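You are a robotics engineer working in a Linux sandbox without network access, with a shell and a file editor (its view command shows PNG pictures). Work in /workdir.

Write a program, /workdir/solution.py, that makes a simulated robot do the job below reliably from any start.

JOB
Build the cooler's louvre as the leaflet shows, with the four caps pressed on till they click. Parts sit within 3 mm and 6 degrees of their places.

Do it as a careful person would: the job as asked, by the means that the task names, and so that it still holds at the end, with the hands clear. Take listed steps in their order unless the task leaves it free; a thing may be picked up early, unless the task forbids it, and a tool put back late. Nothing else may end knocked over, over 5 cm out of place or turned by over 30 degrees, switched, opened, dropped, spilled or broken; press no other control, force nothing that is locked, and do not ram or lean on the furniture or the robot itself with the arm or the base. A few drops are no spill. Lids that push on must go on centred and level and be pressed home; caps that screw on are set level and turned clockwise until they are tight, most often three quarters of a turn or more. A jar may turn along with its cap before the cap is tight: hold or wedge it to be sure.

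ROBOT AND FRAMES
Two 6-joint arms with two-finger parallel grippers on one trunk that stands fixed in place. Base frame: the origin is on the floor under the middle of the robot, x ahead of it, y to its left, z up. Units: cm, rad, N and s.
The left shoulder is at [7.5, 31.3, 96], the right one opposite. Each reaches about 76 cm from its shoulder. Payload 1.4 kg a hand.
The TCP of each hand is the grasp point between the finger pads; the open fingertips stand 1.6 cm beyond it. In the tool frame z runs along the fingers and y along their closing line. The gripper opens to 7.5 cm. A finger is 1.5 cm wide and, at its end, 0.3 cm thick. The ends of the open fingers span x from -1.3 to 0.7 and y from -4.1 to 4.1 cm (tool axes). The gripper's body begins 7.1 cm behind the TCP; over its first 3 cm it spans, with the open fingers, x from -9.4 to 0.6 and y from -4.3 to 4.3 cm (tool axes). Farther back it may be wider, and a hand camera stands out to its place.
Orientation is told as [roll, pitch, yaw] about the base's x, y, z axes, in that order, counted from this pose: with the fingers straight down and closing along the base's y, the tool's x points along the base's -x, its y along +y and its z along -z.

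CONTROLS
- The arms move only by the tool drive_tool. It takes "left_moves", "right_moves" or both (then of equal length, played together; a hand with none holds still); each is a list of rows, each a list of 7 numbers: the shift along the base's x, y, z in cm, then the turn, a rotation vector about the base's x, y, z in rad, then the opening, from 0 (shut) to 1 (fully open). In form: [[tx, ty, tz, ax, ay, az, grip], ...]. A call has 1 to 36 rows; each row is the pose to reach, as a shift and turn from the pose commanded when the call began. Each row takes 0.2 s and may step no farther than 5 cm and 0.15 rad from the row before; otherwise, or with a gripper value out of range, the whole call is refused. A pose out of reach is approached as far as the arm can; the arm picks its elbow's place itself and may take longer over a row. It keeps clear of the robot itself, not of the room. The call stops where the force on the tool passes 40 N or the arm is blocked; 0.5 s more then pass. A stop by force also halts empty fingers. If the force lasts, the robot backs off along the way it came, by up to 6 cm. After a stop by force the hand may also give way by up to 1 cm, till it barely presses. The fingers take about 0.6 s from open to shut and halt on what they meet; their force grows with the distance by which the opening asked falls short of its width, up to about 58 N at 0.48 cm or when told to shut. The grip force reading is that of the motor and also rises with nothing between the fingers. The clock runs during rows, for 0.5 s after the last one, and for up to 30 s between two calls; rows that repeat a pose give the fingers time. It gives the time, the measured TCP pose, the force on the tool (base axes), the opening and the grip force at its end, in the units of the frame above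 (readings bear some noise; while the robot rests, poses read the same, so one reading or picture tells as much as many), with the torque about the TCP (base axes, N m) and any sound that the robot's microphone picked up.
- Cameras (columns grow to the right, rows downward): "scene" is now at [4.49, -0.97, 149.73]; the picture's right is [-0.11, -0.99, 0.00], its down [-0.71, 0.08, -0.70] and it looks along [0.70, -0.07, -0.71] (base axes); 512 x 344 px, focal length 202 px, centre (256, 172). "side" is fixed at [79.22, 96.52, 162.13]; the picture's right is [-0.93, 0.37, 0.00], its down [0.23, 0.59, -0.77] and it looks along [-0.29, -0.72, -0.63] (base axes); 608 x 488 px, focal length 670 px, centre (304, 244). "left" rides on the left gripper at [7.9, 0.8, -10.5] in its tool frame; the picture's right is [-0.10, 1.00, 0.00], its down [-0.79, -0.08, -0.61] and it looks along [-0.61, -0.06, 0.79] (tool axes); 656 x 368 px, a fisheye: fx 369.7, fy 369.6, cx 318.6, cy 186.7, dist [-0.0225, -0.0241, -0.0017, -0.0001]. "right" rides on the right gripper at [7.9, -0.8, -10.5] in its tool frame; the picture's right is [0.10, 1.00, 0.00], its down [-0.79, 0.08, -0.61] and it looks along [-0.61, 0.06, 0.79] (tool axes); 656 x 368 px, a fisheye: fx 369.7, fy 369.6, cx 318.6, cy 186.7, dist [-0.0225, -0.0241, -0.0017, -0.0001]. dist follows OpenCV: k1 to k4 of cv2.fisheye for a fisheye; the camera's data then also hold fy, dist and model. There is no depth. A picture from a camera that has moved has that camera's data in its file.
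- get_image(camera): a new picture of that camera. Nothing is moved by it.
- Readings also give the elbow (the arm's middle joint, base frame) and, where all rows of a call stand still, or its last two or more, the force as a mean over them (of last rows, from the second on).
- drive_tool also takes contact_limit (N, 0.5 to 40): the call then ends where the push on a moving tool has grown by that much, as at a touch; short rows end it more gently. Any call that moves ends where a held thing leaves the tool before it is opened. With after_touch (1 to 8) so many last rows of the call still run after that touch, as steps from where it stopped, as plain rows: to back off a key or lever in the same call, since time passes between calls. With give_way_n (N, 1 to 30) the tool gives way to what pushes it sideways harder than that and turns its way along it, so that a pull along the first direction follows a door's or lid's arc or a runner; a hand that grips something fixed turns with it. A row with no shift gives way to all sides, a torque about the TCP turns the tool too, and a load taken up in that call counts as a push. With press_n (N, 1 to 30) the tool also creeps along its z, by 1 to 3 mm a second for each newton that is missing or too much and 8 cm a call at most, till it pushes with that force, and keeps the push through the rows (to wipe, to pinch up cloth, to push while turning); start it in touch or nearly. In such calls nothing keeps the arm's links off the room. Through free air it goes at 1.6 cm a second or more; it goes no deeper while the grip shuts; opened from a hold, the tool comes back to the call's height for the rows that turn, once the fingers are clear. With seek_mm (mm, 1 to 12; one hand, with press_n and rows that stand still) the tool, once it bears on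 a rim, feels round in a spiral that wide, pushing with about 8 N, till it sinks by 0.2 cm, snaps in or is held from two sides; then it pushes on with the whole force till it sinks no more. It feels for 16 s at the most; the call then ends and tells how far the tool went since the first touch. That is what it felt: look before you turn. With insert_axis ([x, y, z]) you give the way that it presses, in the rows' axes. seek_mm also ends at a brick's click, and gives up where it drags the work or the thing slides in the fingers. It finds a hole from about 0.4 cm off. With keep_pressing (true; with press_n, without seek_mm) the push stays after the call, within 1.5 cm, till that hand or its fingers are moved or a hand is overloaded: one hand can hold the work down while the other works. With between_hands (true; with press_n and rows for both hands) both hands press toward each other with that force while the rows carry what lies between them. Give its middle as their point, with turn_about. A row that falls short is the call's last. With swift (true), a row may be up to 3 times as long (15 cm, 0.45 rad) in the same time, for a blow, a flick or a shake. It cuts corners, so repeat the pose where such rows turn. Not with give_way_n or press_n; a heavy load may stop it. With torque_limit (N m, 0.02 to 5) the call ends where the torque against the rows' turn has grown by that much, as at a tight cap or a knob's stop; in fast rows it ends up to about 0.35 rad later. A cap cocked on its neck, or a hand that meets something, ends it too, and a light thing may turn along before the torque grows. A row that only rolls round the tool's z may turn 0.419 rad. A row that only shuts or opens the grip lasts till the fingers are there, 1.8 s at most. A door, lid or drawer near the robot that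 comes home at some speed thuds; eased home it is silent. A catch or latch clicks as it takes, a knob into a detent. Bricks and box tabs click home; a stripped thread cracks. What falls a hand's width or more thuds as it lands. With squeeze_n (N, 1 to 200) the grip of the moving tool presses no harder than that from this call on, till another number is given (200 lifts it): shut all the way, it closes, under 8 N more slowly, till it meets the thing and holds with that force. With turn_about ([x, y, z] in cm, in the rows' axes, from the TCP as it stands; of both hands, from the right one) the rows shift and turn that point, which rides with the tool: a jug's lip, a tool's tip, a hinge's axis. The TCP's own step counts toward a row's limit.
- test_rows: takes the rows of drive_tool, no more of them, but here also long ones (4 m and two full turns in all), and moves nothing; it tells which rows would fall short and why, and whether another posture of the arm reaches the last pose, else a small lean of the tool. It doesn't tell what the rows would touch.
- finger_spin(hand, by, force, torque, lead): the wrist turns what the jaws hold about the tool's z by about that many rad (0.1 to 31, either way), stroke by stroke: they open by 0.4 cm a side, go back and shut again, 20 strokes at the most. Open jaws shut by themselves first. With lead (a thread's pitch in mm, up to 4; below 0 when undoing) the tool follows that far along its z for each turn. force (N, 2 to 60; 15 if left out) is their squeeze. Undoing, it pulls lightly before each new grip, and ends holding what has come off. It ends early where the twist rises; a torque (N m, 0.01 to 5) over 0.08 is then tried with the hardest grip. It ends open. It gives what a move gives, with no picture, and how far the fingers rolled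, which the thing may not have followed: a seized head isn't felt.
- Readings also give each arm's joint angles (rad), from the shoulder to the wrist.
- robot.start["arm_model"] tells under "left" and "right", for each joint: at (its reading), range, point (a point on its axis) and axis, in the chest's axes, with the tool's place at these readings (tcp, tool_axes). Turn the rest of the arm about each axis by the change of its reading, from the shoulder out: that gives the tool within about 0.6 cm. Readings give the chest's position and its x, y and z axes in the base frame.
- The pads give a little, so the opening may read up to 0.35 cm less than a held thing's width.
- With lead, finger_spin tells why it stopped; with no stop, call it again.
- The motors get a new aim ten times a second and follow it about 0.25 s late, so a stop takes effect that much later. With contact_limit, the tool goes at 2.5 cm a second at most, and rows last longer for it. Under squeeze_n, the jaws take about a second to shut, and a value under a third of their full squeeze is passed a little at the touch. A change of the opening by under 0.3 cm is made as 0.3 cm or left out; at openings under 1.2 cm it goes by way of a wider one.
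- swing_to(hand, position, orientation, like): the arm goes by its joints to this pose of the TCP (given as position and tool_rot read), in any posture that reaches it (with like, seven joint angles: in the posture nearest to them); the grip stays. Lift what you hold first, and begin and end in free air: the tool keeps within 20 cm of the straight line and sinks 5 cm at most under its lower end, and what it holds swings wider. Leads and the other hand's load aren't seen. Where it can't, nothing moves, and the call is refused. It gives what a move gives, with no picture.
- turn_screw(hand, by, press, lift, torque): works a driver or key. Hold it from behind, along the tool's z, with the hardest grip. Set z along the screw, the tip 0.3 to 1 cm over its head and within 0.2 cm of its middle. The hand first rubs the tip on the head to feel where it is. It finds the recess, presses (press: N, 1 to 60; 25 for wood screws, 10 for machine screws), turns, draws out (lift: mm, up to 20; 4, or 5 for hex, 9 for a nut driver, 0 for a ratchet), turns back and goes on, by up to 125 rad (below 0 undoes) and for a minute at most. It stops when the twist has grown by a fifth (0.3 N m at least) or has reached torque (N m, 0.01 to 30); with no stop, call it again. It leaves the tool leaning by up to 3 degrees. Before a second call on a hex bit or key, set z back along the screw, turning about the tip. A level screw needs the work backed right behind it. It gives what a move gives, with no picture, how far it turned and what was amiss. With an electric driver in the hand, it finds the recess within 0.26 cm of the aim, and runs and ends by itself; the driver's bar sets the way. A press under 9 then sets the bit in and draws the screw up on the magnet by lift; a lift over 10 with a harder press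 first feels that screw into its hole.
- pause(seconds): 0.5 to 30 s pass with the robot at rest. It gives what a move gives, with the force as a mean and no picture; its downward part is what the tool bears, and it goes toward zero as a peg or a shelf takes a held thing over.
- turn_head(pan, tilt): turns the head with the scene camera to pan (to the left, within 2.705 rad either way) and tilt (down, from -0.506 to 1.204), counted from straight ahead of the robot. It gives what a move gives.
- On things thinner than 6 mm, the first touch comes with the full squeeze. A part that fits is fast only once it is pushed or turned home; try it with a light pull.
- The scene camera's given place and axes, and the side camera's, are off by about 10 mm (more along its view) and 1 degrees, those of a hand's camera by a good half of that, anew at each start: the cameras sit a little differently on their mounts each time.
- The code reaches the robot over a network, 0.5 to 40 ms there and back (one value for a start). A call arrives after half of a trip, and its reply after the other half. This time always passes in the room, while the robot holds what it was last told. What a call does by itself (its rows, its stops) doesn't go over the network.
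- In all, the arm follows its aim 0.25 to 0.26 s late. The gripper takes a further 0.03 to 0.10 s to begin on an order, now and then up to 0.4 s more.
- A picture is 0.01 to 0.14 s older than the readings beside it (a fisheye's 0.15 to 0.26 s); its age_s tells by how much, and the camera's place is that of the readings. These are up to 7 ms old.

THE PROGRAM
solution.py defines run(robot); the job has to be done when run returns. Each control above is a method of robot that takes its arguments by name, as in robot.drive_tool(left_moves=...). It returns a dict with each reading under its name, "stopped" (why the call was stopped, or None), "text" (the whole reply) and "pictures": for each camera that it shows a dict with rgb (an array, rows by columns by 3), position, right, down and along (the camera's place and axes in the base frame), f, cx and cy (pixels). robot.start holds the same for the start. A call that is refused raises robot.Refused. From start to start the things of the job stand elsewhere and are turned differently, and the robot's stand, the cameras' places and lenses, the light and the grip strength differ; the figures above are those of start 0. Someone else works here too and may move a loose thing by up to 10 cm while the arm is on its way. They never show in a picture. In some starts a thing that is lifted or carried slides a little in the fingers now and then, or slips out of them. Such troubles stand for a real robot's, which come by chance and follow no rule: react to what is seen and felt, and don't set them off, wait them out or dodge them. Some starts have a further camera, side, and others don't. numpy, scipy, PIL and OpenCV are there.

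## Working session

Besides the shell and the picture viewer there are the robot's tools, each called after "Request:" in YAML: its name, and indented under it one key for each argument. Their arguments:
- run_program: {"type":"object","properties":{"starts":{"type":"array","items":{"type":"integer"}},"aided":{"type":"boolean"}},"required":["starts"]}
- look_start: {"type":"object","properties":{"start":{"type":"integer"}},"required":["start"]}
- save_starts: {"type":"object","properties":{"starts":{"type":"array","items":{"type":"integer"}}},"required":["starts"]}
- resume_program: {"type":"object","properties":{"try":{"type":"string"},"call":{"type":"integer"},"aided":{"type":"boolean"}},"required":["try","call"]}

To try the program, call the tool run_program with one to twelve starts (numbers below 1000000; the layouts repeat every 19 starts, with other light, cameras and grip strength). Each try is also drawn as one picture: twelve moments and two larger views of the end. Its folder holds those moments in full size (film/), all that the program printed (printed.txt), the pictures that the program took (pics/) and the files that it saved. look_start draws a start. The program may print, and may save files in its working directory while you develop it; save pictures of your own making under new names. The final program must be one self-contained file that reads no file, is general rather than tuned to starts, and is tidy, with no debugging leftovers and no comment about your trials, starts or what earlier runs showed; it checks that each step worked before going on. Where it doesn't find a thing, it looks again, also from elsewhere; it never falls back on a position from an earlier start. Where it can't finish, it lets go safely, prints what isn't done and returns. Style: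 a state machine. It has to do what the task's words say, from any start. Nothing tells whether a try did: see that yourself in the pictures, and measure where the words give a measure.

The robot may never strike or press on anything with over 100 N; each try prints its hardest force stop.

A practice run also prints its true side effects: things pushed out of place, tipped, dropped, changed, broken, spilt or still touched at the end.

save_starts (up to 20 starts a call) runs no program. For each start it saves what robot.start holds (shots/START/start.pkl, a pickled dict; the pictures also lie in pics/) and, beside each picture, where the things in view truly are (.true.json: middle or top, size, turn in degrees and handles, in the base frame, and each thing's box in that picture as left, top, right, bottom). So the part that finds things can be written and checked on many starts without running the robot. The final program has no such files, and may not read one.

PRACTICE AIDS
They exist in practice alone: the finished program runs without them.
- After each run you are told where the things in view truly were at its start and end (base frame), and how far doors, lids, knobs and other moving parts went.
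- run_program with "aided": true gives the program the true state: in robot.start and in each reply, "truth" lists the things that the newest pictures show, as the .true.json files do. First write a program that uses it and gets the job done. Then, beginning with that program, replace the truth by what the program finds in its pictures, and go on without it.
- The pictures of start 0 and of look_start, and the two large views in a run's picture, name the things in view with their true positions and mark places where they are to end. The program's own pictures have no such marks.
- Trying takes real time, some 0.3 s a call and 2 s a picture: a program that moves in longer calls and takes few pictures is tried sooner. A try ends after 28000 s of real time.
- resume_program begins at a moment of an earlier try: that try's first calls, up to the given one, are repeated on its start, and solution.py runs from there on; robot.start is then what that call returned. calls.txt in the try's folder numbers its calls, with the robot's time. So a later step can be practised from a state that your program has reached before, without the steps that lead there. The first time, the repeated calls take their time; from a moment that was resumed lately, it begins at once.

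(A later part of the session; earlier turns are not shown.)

View /workdir/runs/060_start248/film.png

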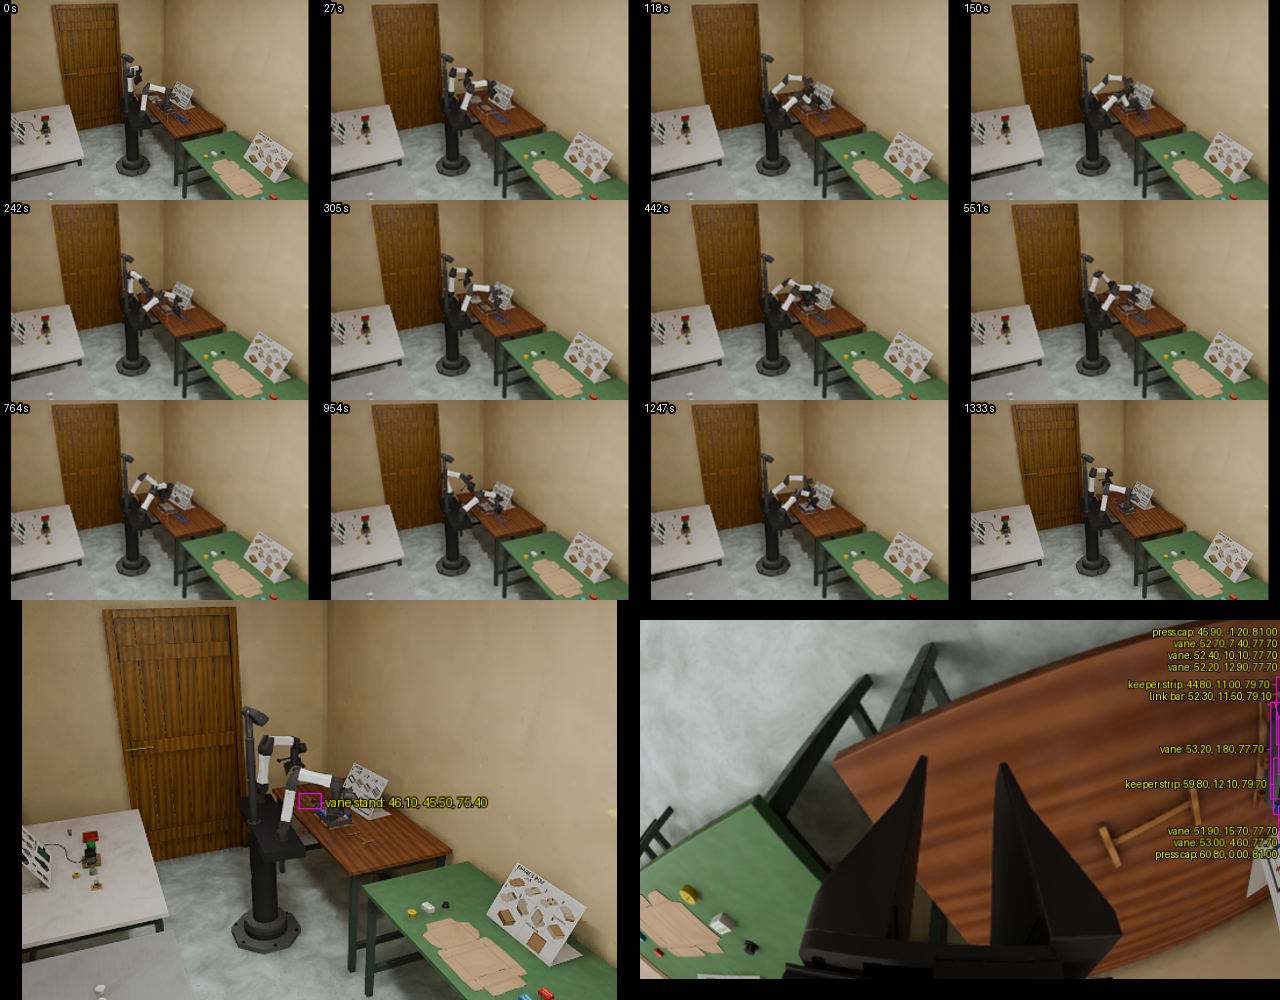

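View /workdir/runs/060_start254/film.png

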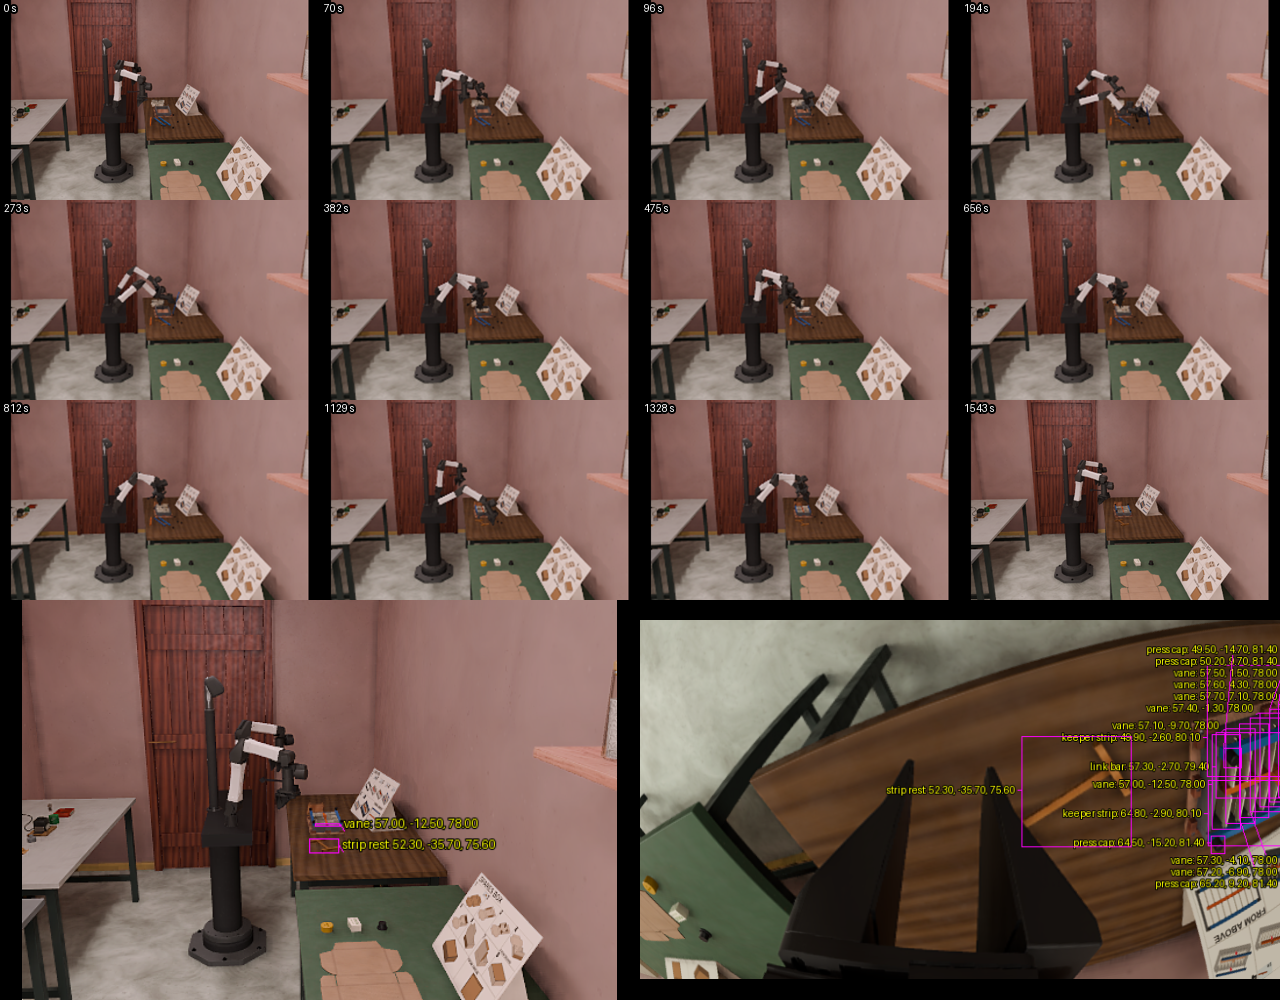

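```bash
cd /workdir; python3 -m py_compile solution.py && echo compiles; grep -nE "open\(|pickle|imwrite|np\.load|np\.save|truth|\.save\(" solution.py; grep -niE "start [0-9]|trial|earlier run|debug" solution.py; grep -n "^import\|^from" solution.py; grep -n "print(" solution.py
```

```text
compiles
790:    # ------------------------------------------------------------ readings against truth
1116:        """Takes the fitted poses as the truth about the hands and these things."""
1381:            trial = x + scale * np.array([1, 1, 1, 0.15, 0.15]) * random.standard_normal(x.shape)
1382:            x, scores = np.where((score(trial) > scores)[:, None], trial, x), np.maximum(score(trial), scores)
7:import copy
8:import re
10:import cv2
11:import numpy as np
12:from scipy import ndimage
13:from scipy.spatial import ConvexHull, cKDTree
14:from scipy.spatial.distance import cdist
15:from scipy.spatial.transform import Rotation
2431:            print("The frame was not found.")
2484:        print(f"No {seat.kind.name} that a hand can bring to its seat was found.")
2601:        print(f"A step failed: {trouble}.")
2645:            print("Not done:", ", ".join(f"{left.count(name)} x {name}" for name in dict.fromkeys(left)) or "everything")
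2647:            print("The louvre is built.")
```

Request:
run_program:
  starts: [250,251,252,1027]

```text
start 250: the program ran to its end; ended at 1240 s after 576 calls; force stops 0; side effects: none; picture: runs/061_start250/film.png
truly, at the start (base frame, cm): vane middle [58.4, 26.7, 76.4], turned -127.0 degrees; vane middle [56.8, 24.4, 76.4], turned -127.0 degrees; vane middle [55.1, 22.2, 76.4], turned -127.0 degrees; vane middle [53.4, 19.9, 76.4], turned -127.0 degrees; vane middle [51.8, 17.7, 76.4], turned -127.0 degrees; vane middle [50.1, 15.4, 76.4], turned -127.0 degrees; vane middle [48.4, 13.2, 76.4], turned -127.0 degrees; vane middle [46.8, 10.9, 76.4], turned -127.0 degrees; link bar middle [40.6, -56.8, 76.2], turned 70.0 degrees; keeper strip middle [51.1, -47.7, 75.8], turned -104.0 degrees; keeper strip middle [56.3, -49.0, 75.8], turned -104.0 degrees; press cap middle [45.7, -36.4, 74.9], turned -20.0 degrees; press cap middle [40.4, -13.2, 74.9], turned 58.0 degrees; press cap middle [36.2, -43.5, 74.9], turned -163.0 degrees; press cap middle [64.0, -39.3, 74.9], turned 88.0 degrees; strip rest middle [53.7, -48.4, 74.7], turned -104.0 degrees
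truly, at the end (base frame, cm): vane middle [56.1, -6.8, 77.1], turned -97.0 degrees; vane middle [55.7, -9.5, 77.1], turned -97.0 degrees; vane middle [55.4, -12.3, 77.1], turned -97.0 degrees; vane middle [55.0, -15.1, 77.1], turned -97.0 degrees; vane middle [54.7, -17.9, 77.1], turned -97.0 degrees; vane middle [54.4, -20.6, 77.1], turned -97.0 degrees; vane middle [54.0, -23.4, 77.1], turned -97.0 degrees; vane middle [53.7, -26.2, 77.1], turned -97.0 degrees; link bar middle [54.9, -16.4, 78.5], turned 83.0 degrees; keeper strip middle [47.5, -15.5, 79.2], turned 83.0 degrees; keeper strip middle [62.3, -17.4, 79.2], turned -97.0 degrees; press cap middle [61.0, -29.5, 80.5], turned -22.0 degrees; press cap middle [48.9, -3.5, 80.5], turned 61.0 degrees; press cap middle [46.1, -27.7, 80.5], turned -125.0 degrees; press cap middle [63.8, -5.3, 80.5], turned 112.0 degrees; strip rest middle [53.7, -48.4, 74.7], turned -104.0 degrees
The louvre is built.

start 251: the program ran to its end; ended at 929 s after 395 calls; force stops 0; side effects: none; picture: runs/061_start251/film.png
truly, at the start (base frame, cm): vane middle [54.0, 42.9, 76.4], turned -96.0 degrees; vane middle [53.7, 40.1, 76.4], turned -96.0 degrees; vane middle [53.4, 37.3, 76.4], turned -96.0 degrees; vane middle [53.1, 34.6, 76.4], turned -96.0 degrees; vane middle [52.8, 31.8, 76.4], turned -96.0 degrees; vane middle [52.5, 29.0, 76.4], turned -96.0 degrees; vane middle [52.2, 26.2, 76.4], turned -96.0 degrees; vane middle [51.9, 23.4, 76.4], turned -96.0 degrees; link bar middle [38.7, -22.0, 76.2], turned 67.0 degrees; keeper strip middle [47.8, -30.5, 75.8], turned -86.0 degrees; keeper strip middle [53.2, -30.1, 75.8], turned -86.0 degrees; press cap middle [66.8, 0.3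, 74.9], turned 141.0 degrees; press cap middle [54.7, -13.0, 74.9], turned 155.0 degrees; press cap middle [37.7, -8.9, 74.9], turned 115.0 degrees; press cap middle [62.6, -30.5, 74.9], turned 71.0 degrees; strip rest middle [50.5, -30.3, 74.7], turned -86.0 degrees
truly, at the end (base frame, cm): vane middle [54.1, 13.6, 77.2], turned -93.0 degrees; vane middle [53.9, 10.8, 77.2], turned -93.0 degrees; vane middle [53.8, 8.0, 77.2], turned -93.0 degrees; vane middle [53.7, 5.2, 77.2], turned -93.0 degrees; vane middle [53.5, 2.5, 77.2], turned -93.0 degrees; vane middle [53.4, -0.3, 77.2], turned -93.0 degrees; vane middle [53.3, -3.1, 77.2], turned -93.0 degrees; vane middle [53.2, -5.9, 77.2], turned -93.0 degrees; link bar middle [53.7, 3.9, 78.6], turned 87.0 degrees; keeper strip middle [61.1, 3.5, 79.2], turned -93.0 degrees; keeper strip middle [70.0, -9.2, 74.6], turned -92.0 degrees; press cap middle [38.9, 8.9, 74.9], turned 117.0 degrees; press cap middle [54.7, -13.0, 74.9], turned 155.0 degrees; press cap middle [37.7, -8.9, 74.9], turned 115.0 degrees; press cap middle [62.6, -30.5, 74.9], turned 71.0 degrees; strip rest middle [50.5, -30.3, 74.7], turned -86.0 degrees
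A step failed: the vane slipped out of the fingers.
A step failed: the keeper strip slipped out of the fingers.
No keeper strip that a hand can bring to its seat was found.
Not done: 1 x keeper strip, 4 x cap

start 252: the program ran to its end; ended at 1154 s after 495 calls; force stops 0; side effects: none; picture: runs/061_start252/film.png
truly, at the start (base frame, cm): vane middle [27.6, 31.3, 75.4], turned -47.0 degrees; vane middle [29.5, 29.2, 75.4], turned -47.0 degrees; vane middle [31.5, 27.2, 75.4], turned -47.0 degrees; vane middle [33.4, 25.2, 75.4], turned -47.0 degrees; vane middle [35.3, 23.1, 75.4], turned -47.0 degrees; vane middle [37.2, 21.1, 75.4], turned -47.0 degrees; vane middle [39.2, 19.1, 75.4], turned -47.0 degrees; vane middle [41.1, 17.0, 75.4], turned -47.0 degrees; link bar middle [58.7, -39.9, 75.2], turned -47.0 degrees; keeper strip middle [64.9, -30.6, 74.8], turned -47.0 degrees; keeper strip middle [68.8, -27.0, 74.8], turned -47.0 degrees; press cap middle [60.2, -47.8, 73.9], turned 130.0 degrees; press cap middle [53.2, -40.4, 73.9], turned 78.0 degrees; press cap middle [39.9, -27.1, 73.9], turned -2.0 degrees; vane stand middle [34.4, 24.2, 73.8], turned -47.0 degrees; louvre frame middle [46.1, -6.2, 76.7], turned -51.0 degrees
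truly, at the end (base frame, cm): vane middle [39.8, 1.4, 76.2], turned -51.0 degrees; vane middle [41.5, -0.8, 76.2], turned -51.0 degrees; vane middle [43.3, -3.0, 76.2], turned -51.0 degrees; vane middle [45.0, -5.1, 76.2], turned -51.0 degrees; vane middle [46.8, -7.3, 76.2], turned -51.0 degrees; vane middle [48.5, -9.5, 76.2], turned -51.0 degrees; vane middle [50.3, -11.7, 76.2], turned -50.0 degrees; vane middle [52.1, -13.8, 76.2], turned -51.0 degrees; link bar middle [45.9, -6.2, 77.6], turned -51.0 degrees; keeper strip middle [51.7, -1.4, 78.2], turned -51.0 degrees; keeper strip middle [40.1, -10.9, 78.2], turned -51.0 degrees; press cap middle [59.4, -11.0, 79.5], turned 179.0 degrees; press cap middle [44.0, 8.0, 79.5], turned -62.0 degrees; press cap middle [32.4, -1.5, 79.5], turned 131.0 degrees; press cap middle [47.8, -20.4, 79.5], turned 21.0 degrees; vane stand middle [34.6, 23.9, 73.8], turned -45.0 degrees
The louvre is built.

start 1027: the program ran to its end; ended at 1128 s after 534 calls; force stops 0; side effects: none; picture: runs/061_start1027/film.png
truly, at the start (base frame, cm): vane middle [45.8, 55.8, 76.9], turned -88.0 degrees; vane middle [45.9, 53.0, 76.9], turned -88.0 degrees; vane middle [46.0, 50.2, 76.9], turned -88.0 degrees; vane middle [46.1, 47.4, 76.9], turned -88.0 degrees; vane middle [46.2, 44.6, 76.9], turned -88.0 degrees; vane middle [46.3, 41.9, 76.9], turned -88.0 degrees; vane middle [46.4, 39.1, 76.9], turned -88.0 degrees; vane middle [46.5, 36.3, 76.9], turned -88.0 degrees; link bar middle [44.0, -16.2, 76.7], turned -107.0 degrees; keeper strip middle [56.6, -23.9, 76.3], turned -76.0 degrees; keeper strip middle [61.9, -22.6, 76.3], turned -76.0 degrees; press cap middle [37.3, -19.5,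 75.4], turned -93.0 degrees; press cap middle [74.3, -11.1, 75.4], turned -155.0 degrees; press cap middle [69.4, -29.4, 75.4], turned -170.0 degrees; vane stand middle [46.1, 46.0, 75.4], turned -88.0 degrees; strip rest middle [59.3, -23.2, 75.2], turned -76.0 degrees
truly, at the end (base frame, cm): vane middle [51.4, 21.4, 77.7], turned -85.0 degrees; vane middle [51.7, 18.6, 77.7], turned -85.0 degrees; vane middle [51.9, 15.8, 77.7], turned -85.0 degrees; vane middle [52.2, 13.0, 77.7], turned -85.0 degrees; vane middle [52.4, 10.2, 77.7], turned -85.0 degrees; vane middle [52.7, 7.4, 77.7], turned -85.0 degrees; vane middle [52.9, 4.6, 77.7], turned -85.0 degrees; vane middle [53.2, 1.8, 77.7], turned -85.0 degrees; link bar middle [52.4, 11.6, 79.1], turned -85.0 degrees; keeper strip middle [44.8, 11.0, 79.7], turned 95.0 degrees; keeper strip middle [59.8, 12.1, 79.7], turned -86.0 degrees; press cap middle [58.9, 24.3, 81.0], turned -25.0 degrees; press cap middle [43.9, 23.1, 81.0], turned -124.0 degrees; press cap middle [60.8, 0.0, 81.0], turned -147.0 degrees; press cap middle [45.9, -1.2, 81.0], turned 64.0 degrees; vane stand middle [46.1, 45.3, 75.4], turned -87.0 degrees
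The louvre is built.
```

View /workdir/runs/061_start251/film.png

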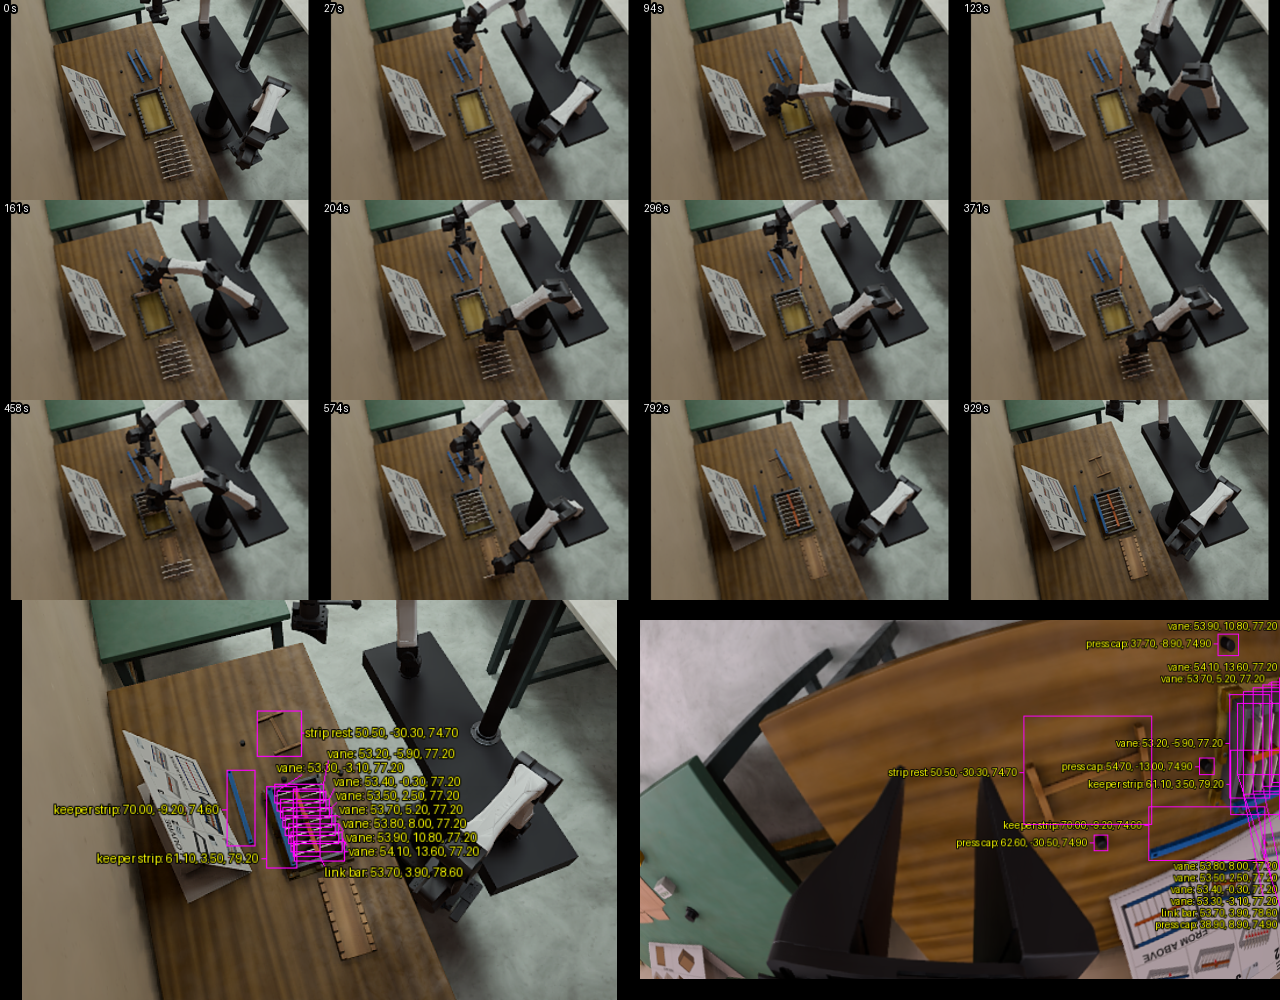

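```bash
cd /workdir; ls runs/061_start251 runs/061_start251/pics | tail -50; tail -60 runs/061_start251/calls.txt | cut -c1-200; ls src dev | head -150; wc -l src/*
```

```text
373_left.json
373_left.png
376_right.json
376_right.png
378_right.json
378_right.png
386_left.json
386_left.png
388_left.json
388_left.png
390_left.json
390_left.png
392_left.json
392_left.png
396_right.json
396_right.png
398_right.json
398_right.png
400_right.json
400_right.png
402_right.json
402_right.png
406_left.json
406_left.png
407_right.json
407_right.png
410_right.json
410_right.png
412_right.json
412_right.png
419_right.json
419_right.png
420_left.json
420_left.png
424_right.json
424_right.png
425_left.json
425_left.png
432_right.json
432_right.png
433_left.json
433_left.png
436_right.json
436_right.png
437_left.json
437_left.png
440_right.json
440_right.png
441_left.json
441_left.png
336 763.2 s drive_tool
337 766.7 s drive_tool
338 768.4 s drive_tool
339 774.6 s drive_tool
340 779.1 s drive_tool
341 779.1 s get_image
342 782.3 s drive_tool
343 782.3 s get_image
344 785.7 s drive_tool
345 785.7 s get_image
346 788.6 s drive_tool
347 788.6 s get_image
348 792.4 s drive_tool
349 795.5 s drive_tool
350 795.6 s get_image
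351 798.7 s drive_tool
352 798.7 s get_image
353 802.1 s drive_tool
354 802.1 s get_image
355 805.0 s drive_tool
356 805.0 s get_image
357 809.0 s drive_tool
358 821.4 s drive_tool
359 826.5 s drive_tool
360 826.5 s get_image
361 826.5 s get_image
362 836.2 s drive_tool
363 836.2 s get_image
364 840.3 s drive_tool
365 840.3 s get_image
366 842.8 s drive_tool
367 844.1 s drive_tool
368 846.0 s drive_tool
369 852.5 s drive_tool
370 857.2 s drive_tool
371 862.1 s drive_tool
372 862.1 s get_image
373 862.1 s get_image
374 867.6 s drive_tool
375 871.0 s drive_tool
376 874.3 s drive_tool
377 874.3 s get_image
378 874.3 s get_image
379 879.9 s drive_tool
380 883.2 s drive_tool
381 886.6 s drive_tool
382 890.0 s drive_tool
383 893.3 s drive_tool
384 893.3 s get_image
385 893.3 s get_image
386 897.1 s drive_tool
387 898.2 s drive_tool
388 898.2 s get_image
389 898.3 s get_image
390 901.7 s drive_tool
391 903.8 s drive_tool
392 903.8 s get_image
393 903.9 s get_image
394 922.8 s drive_tool
395 929.0 s drive_tool
dev:
brief.py
core.py
crop.py
data.py
drop.py
drops_c.py
drops_data.py
drops_full.py
drops_kl.py
dry.py
dry2.py
e1.py
explib.py
finger.pkl
fingerfit.py
geo.py
keep.sh
kin0.py
maps.py
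mont.py
nn.sh
off.py
par.sh
rec.py
replay.py
slips.py
sounds.py
stats.py
sub.py
t1.py
t10.py
t100.py
t101.py
t11.py
t12.py
t13.py
t14.py
t15.py
t16.py
t17.py
t18.py
t19.py
t2.py
t20.py
t21.py
t22.py
t23.py
t24.py
t25.py
t26.py
t27.py
t28.py
t29.py
t3.py
t30.py
t31.py
t32.py
t33.py
t34.py
t35.py
t36.py
t37.py
t38.py
t39.py
t4.py
t40.py
t41.py
t42.py
t43.py
t44.py
t45.py
t46.py
t47.py
t48.py
t49.py
t5.py
t50.py
t51.py
t52.py
t53.py
t54.py
t55.py
t56.py
t57.py
t58.py
t59.py
t6.py
t60.py
t61.py
t7.py
t70.py
t71.py
t72.py
t73.py
t74.py
t75.py
t76.py
t77.py
t78.py
t79.py
t8.py
t80.py
t81.py
t82.py
t83.py
t84.py
t85.py
t86.py
t87.py
t88.py
t89.py
t9.py
t90.py
t91.py
t92.py
t93.py
t94.py
t95.py
t96.py
t97.py
t98.py
t99.py
tt.py
x1.py
x2.py
x3.py
x4.py
x5.py
x6.py
x7.py
x8.py
x9.py
xlib.py
zoom.py

src:
a_geom.py
b_shape.py
c_view.py
d_fit.py
e_kin.py
f_parts.py
g_hand.py
h_world.py
i_find.py
j_plan.py
j_sweep.py
k_skills.py
l_job.py
   107 src/a_geom.py
   102 src/b_shape.py
   116 src/c_view.py
   151 src/d_fit.py
    65 src/e_kin.py
   109 src/f_parts.py
   274 src/g_hand.py
   233 src/h_world.py
   321 src/i_find.py
   401 src/j_plan.py
    81 src/j_sweep.py
   374 src/k_skills.py
   350 src/l_job.py
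  2684 total
```

```bash
cd /workdir; cat src/l_job.py
```

```text
# ---------------------------------------------------------------- the job

WANTED = {VANE: 8, STRIP: 2, LINK_BAR: 1, CAP: 4}
SEATED = 0.5                            # how far from its seat a part may be seen
PATIENCE = 15                           # failed steps after which the job is given up


def tour(world, places):
    """Pictures from these places of both hands."""
    views = []
    for hand in world.hands:
        for place in places:
            travel(world, hand, lookout(hand, *place), 0.0)
            views.append(hand.view())
        travel(world, hand, lookout(hand, *PARKING))
        hand.parked = True
    return views


def peer(world):
    """Pictures of the table just behind the frame, which its far rail hides from the other places."""
    views = []
    for hand in world.hands:
        for middle in (-9, 0, 9):
            points = apply(world.frame.T, grid(middle + span(4, 2), [0], [-0.4])) + 10 * world.bench.away
            if watch(world, hand, points):
                views.append(hand.view())
        park(world, hand)
    return views


def rounds(world):
    """Pictures of the table, from more and more places."""
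    yield tour(world, LOOKOUTS)
    if world.bench:
        yield peer(world)
    yield tour(world, MORE_LOOKOUTS)


def missing(world, kind):
    return WANTED[kind] - len(world.all(kind))


def place_stand(world, views):
    """Finds the stand with its vanes: at the start, or when one of them is lost because it has been moved."""
    old = world.all(STAND)
    standing = [thing for thing in world.things + world.lost[-1:] if thing.place in old]
    if not old or world.lost[-1] in standing:
        slots = [(inv(vane.place.T) @ vane.T)[0, 3] for vane in standing] or SLOTS
        T = find_stand(world, views, slots, *old)
        if T is not None and all(gap(stand.T, T) > 1.2 for stand in old):
            stand = Thing(STAND, T)
            world.things = [thing for thing in world.things if thing not in old + standing]
            world.things += [stand] + [Thing(VANE, T @ pose([x, 0, VANE.foot]), stand) for x in slots]


def take_stock(world, views):
    """Adds the things that the pictures show and that are still missing; True if none is missing then."""
    if missing(world, VANE):
        place_stand(world, views)
    for kind in WANTED:
        lost = any(thing.kind is kind for thing in world.lost)
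        for find in {VANE: [find_loose, find_fallen] * lost, CAP: [find_loose]}.get(kind, [find_fallen] * lost + [find_loose]):
            if missing(world, kind):
                world.things += find(world, views, kind, missing(world, kind))
    strips = world.all(STRIP)
    if len(strips) == 2 and not world.all(REST):
        world.things.append(Thing(REST, world.resting(REST, (strips[0].T + strips[1].T)[:3, 3] / 2, yaw_of(strips[0].T))))
    note("found", [len(world.all(kind)) for kind in WANTED], *[f"{c.T[:2, 3]}{getattr(c, 'note', '')}" for c in world.all(CAP)])  #D
    return not any(missing(world, kind) for kind in WANTED)


def seats(world):
    """The frame's seats in the leaflet's order; of a kind, those farthest from the parts come first."""
    places = {VANE: [(x, 0, HANG) for x in SLOTS], LINK_BAR: [(0, 0, 1.75)], STRIP: [(0, s * RAIL, RAIL_TOP) for s in SIDES],
              CAP: grid([-POST, POST], [-RAIL, RAIL], [RAIL_TOP + 1.0])}
    found = []
    for kind, points in places.items():
        source = np.mean([thing.T[:3, 3] for thing in world.all(kind)] + [BASES["right"]], axis=0)
        found += sorted((Place(kind, world.frame.T @ pose(p), True) for p in points),
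                        key=lambda place: -np.linalg.norm(place.T[:3, 3] - source))
    return found


class Job:
    """The state machine: each state does its step and returns the next state."""

    def __init__(self, robot):
        self.robot, self.world = robot, World(robot)
        self.seats, self.shunned = [], []
        self.move = self.goal = self.eyes = None
        self.troubles = self.strokes = self.searches = self.rechecks = 0

    def run(self):
        state = self.survey
        while state:
            note("STATE", state.__name__)  #D
            try:
                state = state()
            except (Trouble, self.robot.Refused, np.linalg.LinAlgError) as trouble:
                note("TROUBLE", str(trouble))  #D
                state = self.recover(trouble) if state != self.finish else self.report

    def empty_seats(self):
        return [seat for seat in self.seats if not any(thing.place is seat for thing in self.world.things)]

    # ------------------------------------------------------------ states

    def survey(self):
        """Finds the frame, the table and the parts."""
        world, views = self.world, []
        for more in rounds(world):
            for hand in world.hands * (not world.bench):
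                own = [view for view in more if view.hand is hand]
                if not views:
                    hand.calibrate([hand.first_view] + own[:2])
                    hand.cast = colour_cast([view.picture for view in own[2:]])
                for view in own:
                    view.tool, view.picture.cast = hand.pose_at(view.joints), hand.cast
                find_frame(world, own)
            views += more
            if world.frame:
                anchor(world, more if world.bench else views + views)
                world.bench = Bench(world, views)
                if take_stock(world, views):
                    break
        if not world.frame:
            print("The frame was not found.")
            return self.report
        self.seats = seats(world)
        return self.choose

    def search(self):
        """Looks again for the parts that are missing."""
        views = []
        self.searches += 1
        for more in rounds(self.world):
            anchor(self.world, more)
            views += more
            if take_stock(self.world, views):
                break
        return self.choose

    def recheck(self):
        """Looks from near by at the caps that seem to be beyond both hand and strip."""
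        self.rechecks = self.strokes + 1
        for _, cap in self.awkward_caps(HOPELESS):
            if not locate(self.world, eyes_on(self.world, self.world.hands[0], cap), cap):
                raise Lost(cap, "is not where it seemed to be")
        return self.choose

    def choose(self):
        """Picks the next move: fallen parts are put right and awkward caps are fetched, then the seats are filled in order."""
        world, empty, self.move = self.world, self.empty_seats(), None
        if not empty or self.troubles > PATIENCE:
            return self.finish
        planner, seat = Planner(world, self.shunned), empty[0]
        if self.searches < len(world.lost):
            return self.search
        fallen = [thing for thing in world.things if thing.fallen and (thing.kind is not CAP or seat.kind is CAP)]
        self.move = cheapest(self.righting(thing) for thing in fallen)
        if not self.move and seat.kind is not CAP:
            self.move = self.fetching(planner)
        if not self.move and self.rechecks <= self.strokes and self.awkward_caps(HOPELESS):
            return self.recheck
        if not self.move:
            filled = self.seats[:self.seats.index(seat)]
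            things = [thing for thing in world.all(seat.kind) if thing.place not in filled]
            if seat.kind is CAP:
                things = [thing for thing in things if thing.place not in self.seats and not thing.fallen]
            things = lying_at(seat, things) or things
            self.move = cheapest(planner.direct(thing, seat) for thing in things)
            if things and (not self.move or self.move.cost > (EASY if seat.kind is VANE else 7)):
                spots = [spot for spot in self.spots(seat.kind) if spot is not seat]
                self.move = cheapest([self.move, planner.by_way_of(things, spots, [seat])])
            self.move = self.move or cheapest(self.righting(thing) for thing in things)
        if self.move:
            m = self.move; note("MOVE", m.thing.kind.name, m.hand.side, m.cost, "lean", m.grip.lean, "tilt", np.degrees(np.arcsin(-m.grip.T[2, 0])), m.thing.T[:2, 3], m.place.T[:2, 3], m.place.seat)  #D
            return self.take
        if missing(world, seat.kind) and self.searches < len(world.lost) + 2:
            return self.search
        print(f"No {seat.kind.name} that a hand can bring to its seat was found.")
        return self.finish

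    def spots(self, kind, thing=None, angles=()):
        """Free places to leave a thing for a while, upright or rolled either way by these angles."""
        world = self.world
        if kind is VANE:
            spots = [seat for seat in self.empty_seats() if seat.kind is VANE]
        else:
            most = 14 if kind is CAP and not thing else 8
            spots = rest_spots(world) * (kind is STRIP) + table_spots(world, kind, most, [thing])
        spots = [spot.tipped(s * angle) for spot in spots for angle in angles for s in SIDES] or spots
        return [spot for spot in spots if vacant(world, spot, thing)]

    def righting(self, thing):
        """A move that brings a fallen thing to its seat, else to a spot where it gets its right stance,
        else to one where it lies better for that."""
        planner, empty, kind = Planner(self.world, self.shunned, thing), self.empty_seats(), thing.kind
        own = [seat for seat in empty if seat.kind is kind]
        move = planner.direct(thing, empty[0]) if empty[0] in own and kind is not CAP else None
        if move and move.cost < 6.5:
            return move
        good = [spot for spot in self.spots(kind, thing) + self.spots(kind, thing, TIPPING[kind])
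                if spot.seat or any(planner.direct(spot.settled, seat) for seat in own)]
        move = cheapest([move, *(planner.direct(thing, spot) for spot in good)])
        if kind is not VANE and (not move or move.cost > 6 and kind is not CAP):
            move = cheapest([move, planner.by_way_of([thing], self.spots(kind, thing, [90, 110]), good)])
        return move

    def tidied(self):
        """The world as it will be once a strip that is in use has been put back."""
        world = copy.copy(self.world)
        world.things = world.things + ([Thing(STRIP, self.move.place.T)] if self.move else [])
        return world

    def awkward_caps(self, limit):
        """The loose caps whose grip would cost more than that once the other parts are in the frame,
        each with its cost as things stand, the cheapest first."""
        now, later = self.tidied(), self.tidied()
        caps = [cap for cap in now.all(CAP) if cap.place is None]
        for _ in range(2):
            later.things = [t for t in now.things if t.kind not in WANTED] + caps + [Thing(LOUVRE, now.frame.T)]
            caps = [cap for cap in caps if taking_cost(later, cap, cap.T) + 1.5 * cap.misses > limit]
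        return sorted(((taking_cost(now, cap, cap.T) + 1.5 * cap.misses, cap) for cap in caps), key=lambda pair: pair[0])

    def fetching(self, planner):
        """A move that brings an awkward cap to a better place: by hand if that is safe, else with a strip.
        Where neither will do, the caps beside it are cleared away first."""
        def by_hand(cap):
            return cheapest(planner.direct(cap, spot) for spot in table_spots(world, CAP, 5))

        def clearing(cap):
            beside = [c for c in world.all(CAP) if c.place is None and 0 < gap(c.T, cap.T) < 13]
            return cheapest(by_hand(c) for c in beside if taking_cost(world, c, c.T) + 1.5 * c.misses <= HARD)

        world, awkward = self.world, self.awkward_caps(EASY)
        move = by_hand(awkward[0][1]) if awkward and awkward[0][0] <= HARD else None
        for cost, cap in self.awkward_caps(HARD) if awkward and not move else []:
            move = move or (cost > HARD and self.strokes < 14 and planner.sweeping(cap)) or clearing(cap) or by_hand(cap)
        return move

    def take(self):
        take(self.world, self.move)
        return self.sweep if self.move.sweeps else self.carry

    def sweep(self):
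        """With a strip in hand, sweeps a cap that no hand can take well."""
        world, move = self.world, self.move
        self.strokes += 1
        for cost, cap in self.awkward_caps(HARD):
            if cost > HARD and self.strokes < 16:
                ways = lanes(self.tidied(), cap)
                stroke = best_stroke(world, move.hand, move.thing, cap, ways, inv(move.thing.grip)[None], np.zeros(1))
                if stroke:
                    note("STROKE", cost, cap.T[:2, 3], stroke.cost, yaw_of(stroke.lane) / DEG, stroke.length, np.degrees(np.arcsin(abs(stroke.plough[2, 0]))))  #D
                    cap.misses = 0
                    sweep(world, move, stroke)
                    return self.sweep
        return self.carry

    def carry(self):
        self.goal, self.eyes = bring(self.world, self.move)
        return self.set_in

    def set_in(self):
        set_in(self.world, self.eyes, self.move, self.goal)
        return self.press if self.move.place.seat and self.move.thing.kind is CAP else self.release

    def press(self):
        """Presses a cap on till it clicks; a second time if it did not, or was heard to come loose again."""
        hand = self.move.hand
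        press_home(hand, slacken=False)
        if not (hand.clicked or press_home(hand, slacken=True)):
            raise Trouble("the cap did not click home")
        return self.release

    def release(self):
        move = self.move
        let_go(move)
        self.goal = move.place.settled.T @ inv(move.place.T) @ self.goal
        unsure = move.thing.fallen and move.thing.kind is CAP
        move.thing.fallen = unsure or abs(self.goal[2, 2]) < 0.9
        if move.place.seat and move.thing.kind is CAP and not move.hand.clicked:
            raise Trouble("the cap came loose again")
        if not check_place(self.world, self.eyes, move.thing, self.goal, SEATED if move.place.seat else np.inf):
            raise Trouble(f"the {move.thing.kind.name} does not sit in its seat")
        move.thing.place = move.place
        move.thing.T = self.goal if move.place.seat else slid(self.goal, move.thing.T)
        return self.examine if unsure else self.choose

    def examine(self):
        """Looks whether a cap that had fallen stands upright, now that it is in a free spot."""
        examine(self.world, self.move.hand, self.move.thing)
        self.troubles += self.move.thing.fallen
        return self.choose

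    def recover(self, trouble):
        """The state to go on with after a step has failed."""
        print(f"A step failed: {trouble}.")
        self.troubles += 1
        move = self.move
        if isinstance(trouble, Lost):
            self.world.forget(trouble.thing)
        if not move or self.troubles > 2 * PATIENCE:
            return self.choose
        if not isinstance(trouble, Lost):
            self.shunned.append((move.hand, move.grip))
            move.thing.misses += 1
            move.thing.fallen |= move.thing.kind is CAP and move.hand.load is not None
        if move.hand.load and move.place is move.origin:
            return self.set_down
        return self.back_off

    def back_off(self):
        """Draws the hand up; what it still holds goes back to where it was taken, or else to a free spot."""
        world, move, kind = self.world, self.move, self.move.thing.kind
        if not move.hand.parked:
            move.hand.slide(shifted(move.hand.T, LIFT * EZ), 0.8)
        if not move.hand.load:
            park(world, move.hand)
            return self.choose
        if move.thing.fallen or putting(world, move, move.origin)[0] > HARD:
            spots = self.spots(kind, move.thing) + self.spots(kind, move.thing, TIPPING[kind])
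            move.origin = min([move.origin] + spots, key=lambda spot: putting(world, move, spot)[0] + (spot is move.origin))
        move.place, move.sweeps = move.origin, False
        return self.carry

    def set_down(self):
        """Lets go of a thing that can't be put back, on whatever lies under it."""
        move, self.move = self.move, None
        put_down(self.world, move)
        self.world.forget(move.thing)
        return self.choose

    def finish(self):
        for hand in self.world.hands * bool(self.world.bench):
            park(self.world, hand)
        return self.report

    def report(self):
        left = [seat.kind.name for seat in self.empty_seats()]
        if left or not self.seats:
            print("Not done:", ", ".join(f"{left.count(name)} x {name}" for name in dict.fromkeys(left)) or "everything")
        else:
            print("The louvre is built.")


def run(robot):
    Job(robot).run()
```

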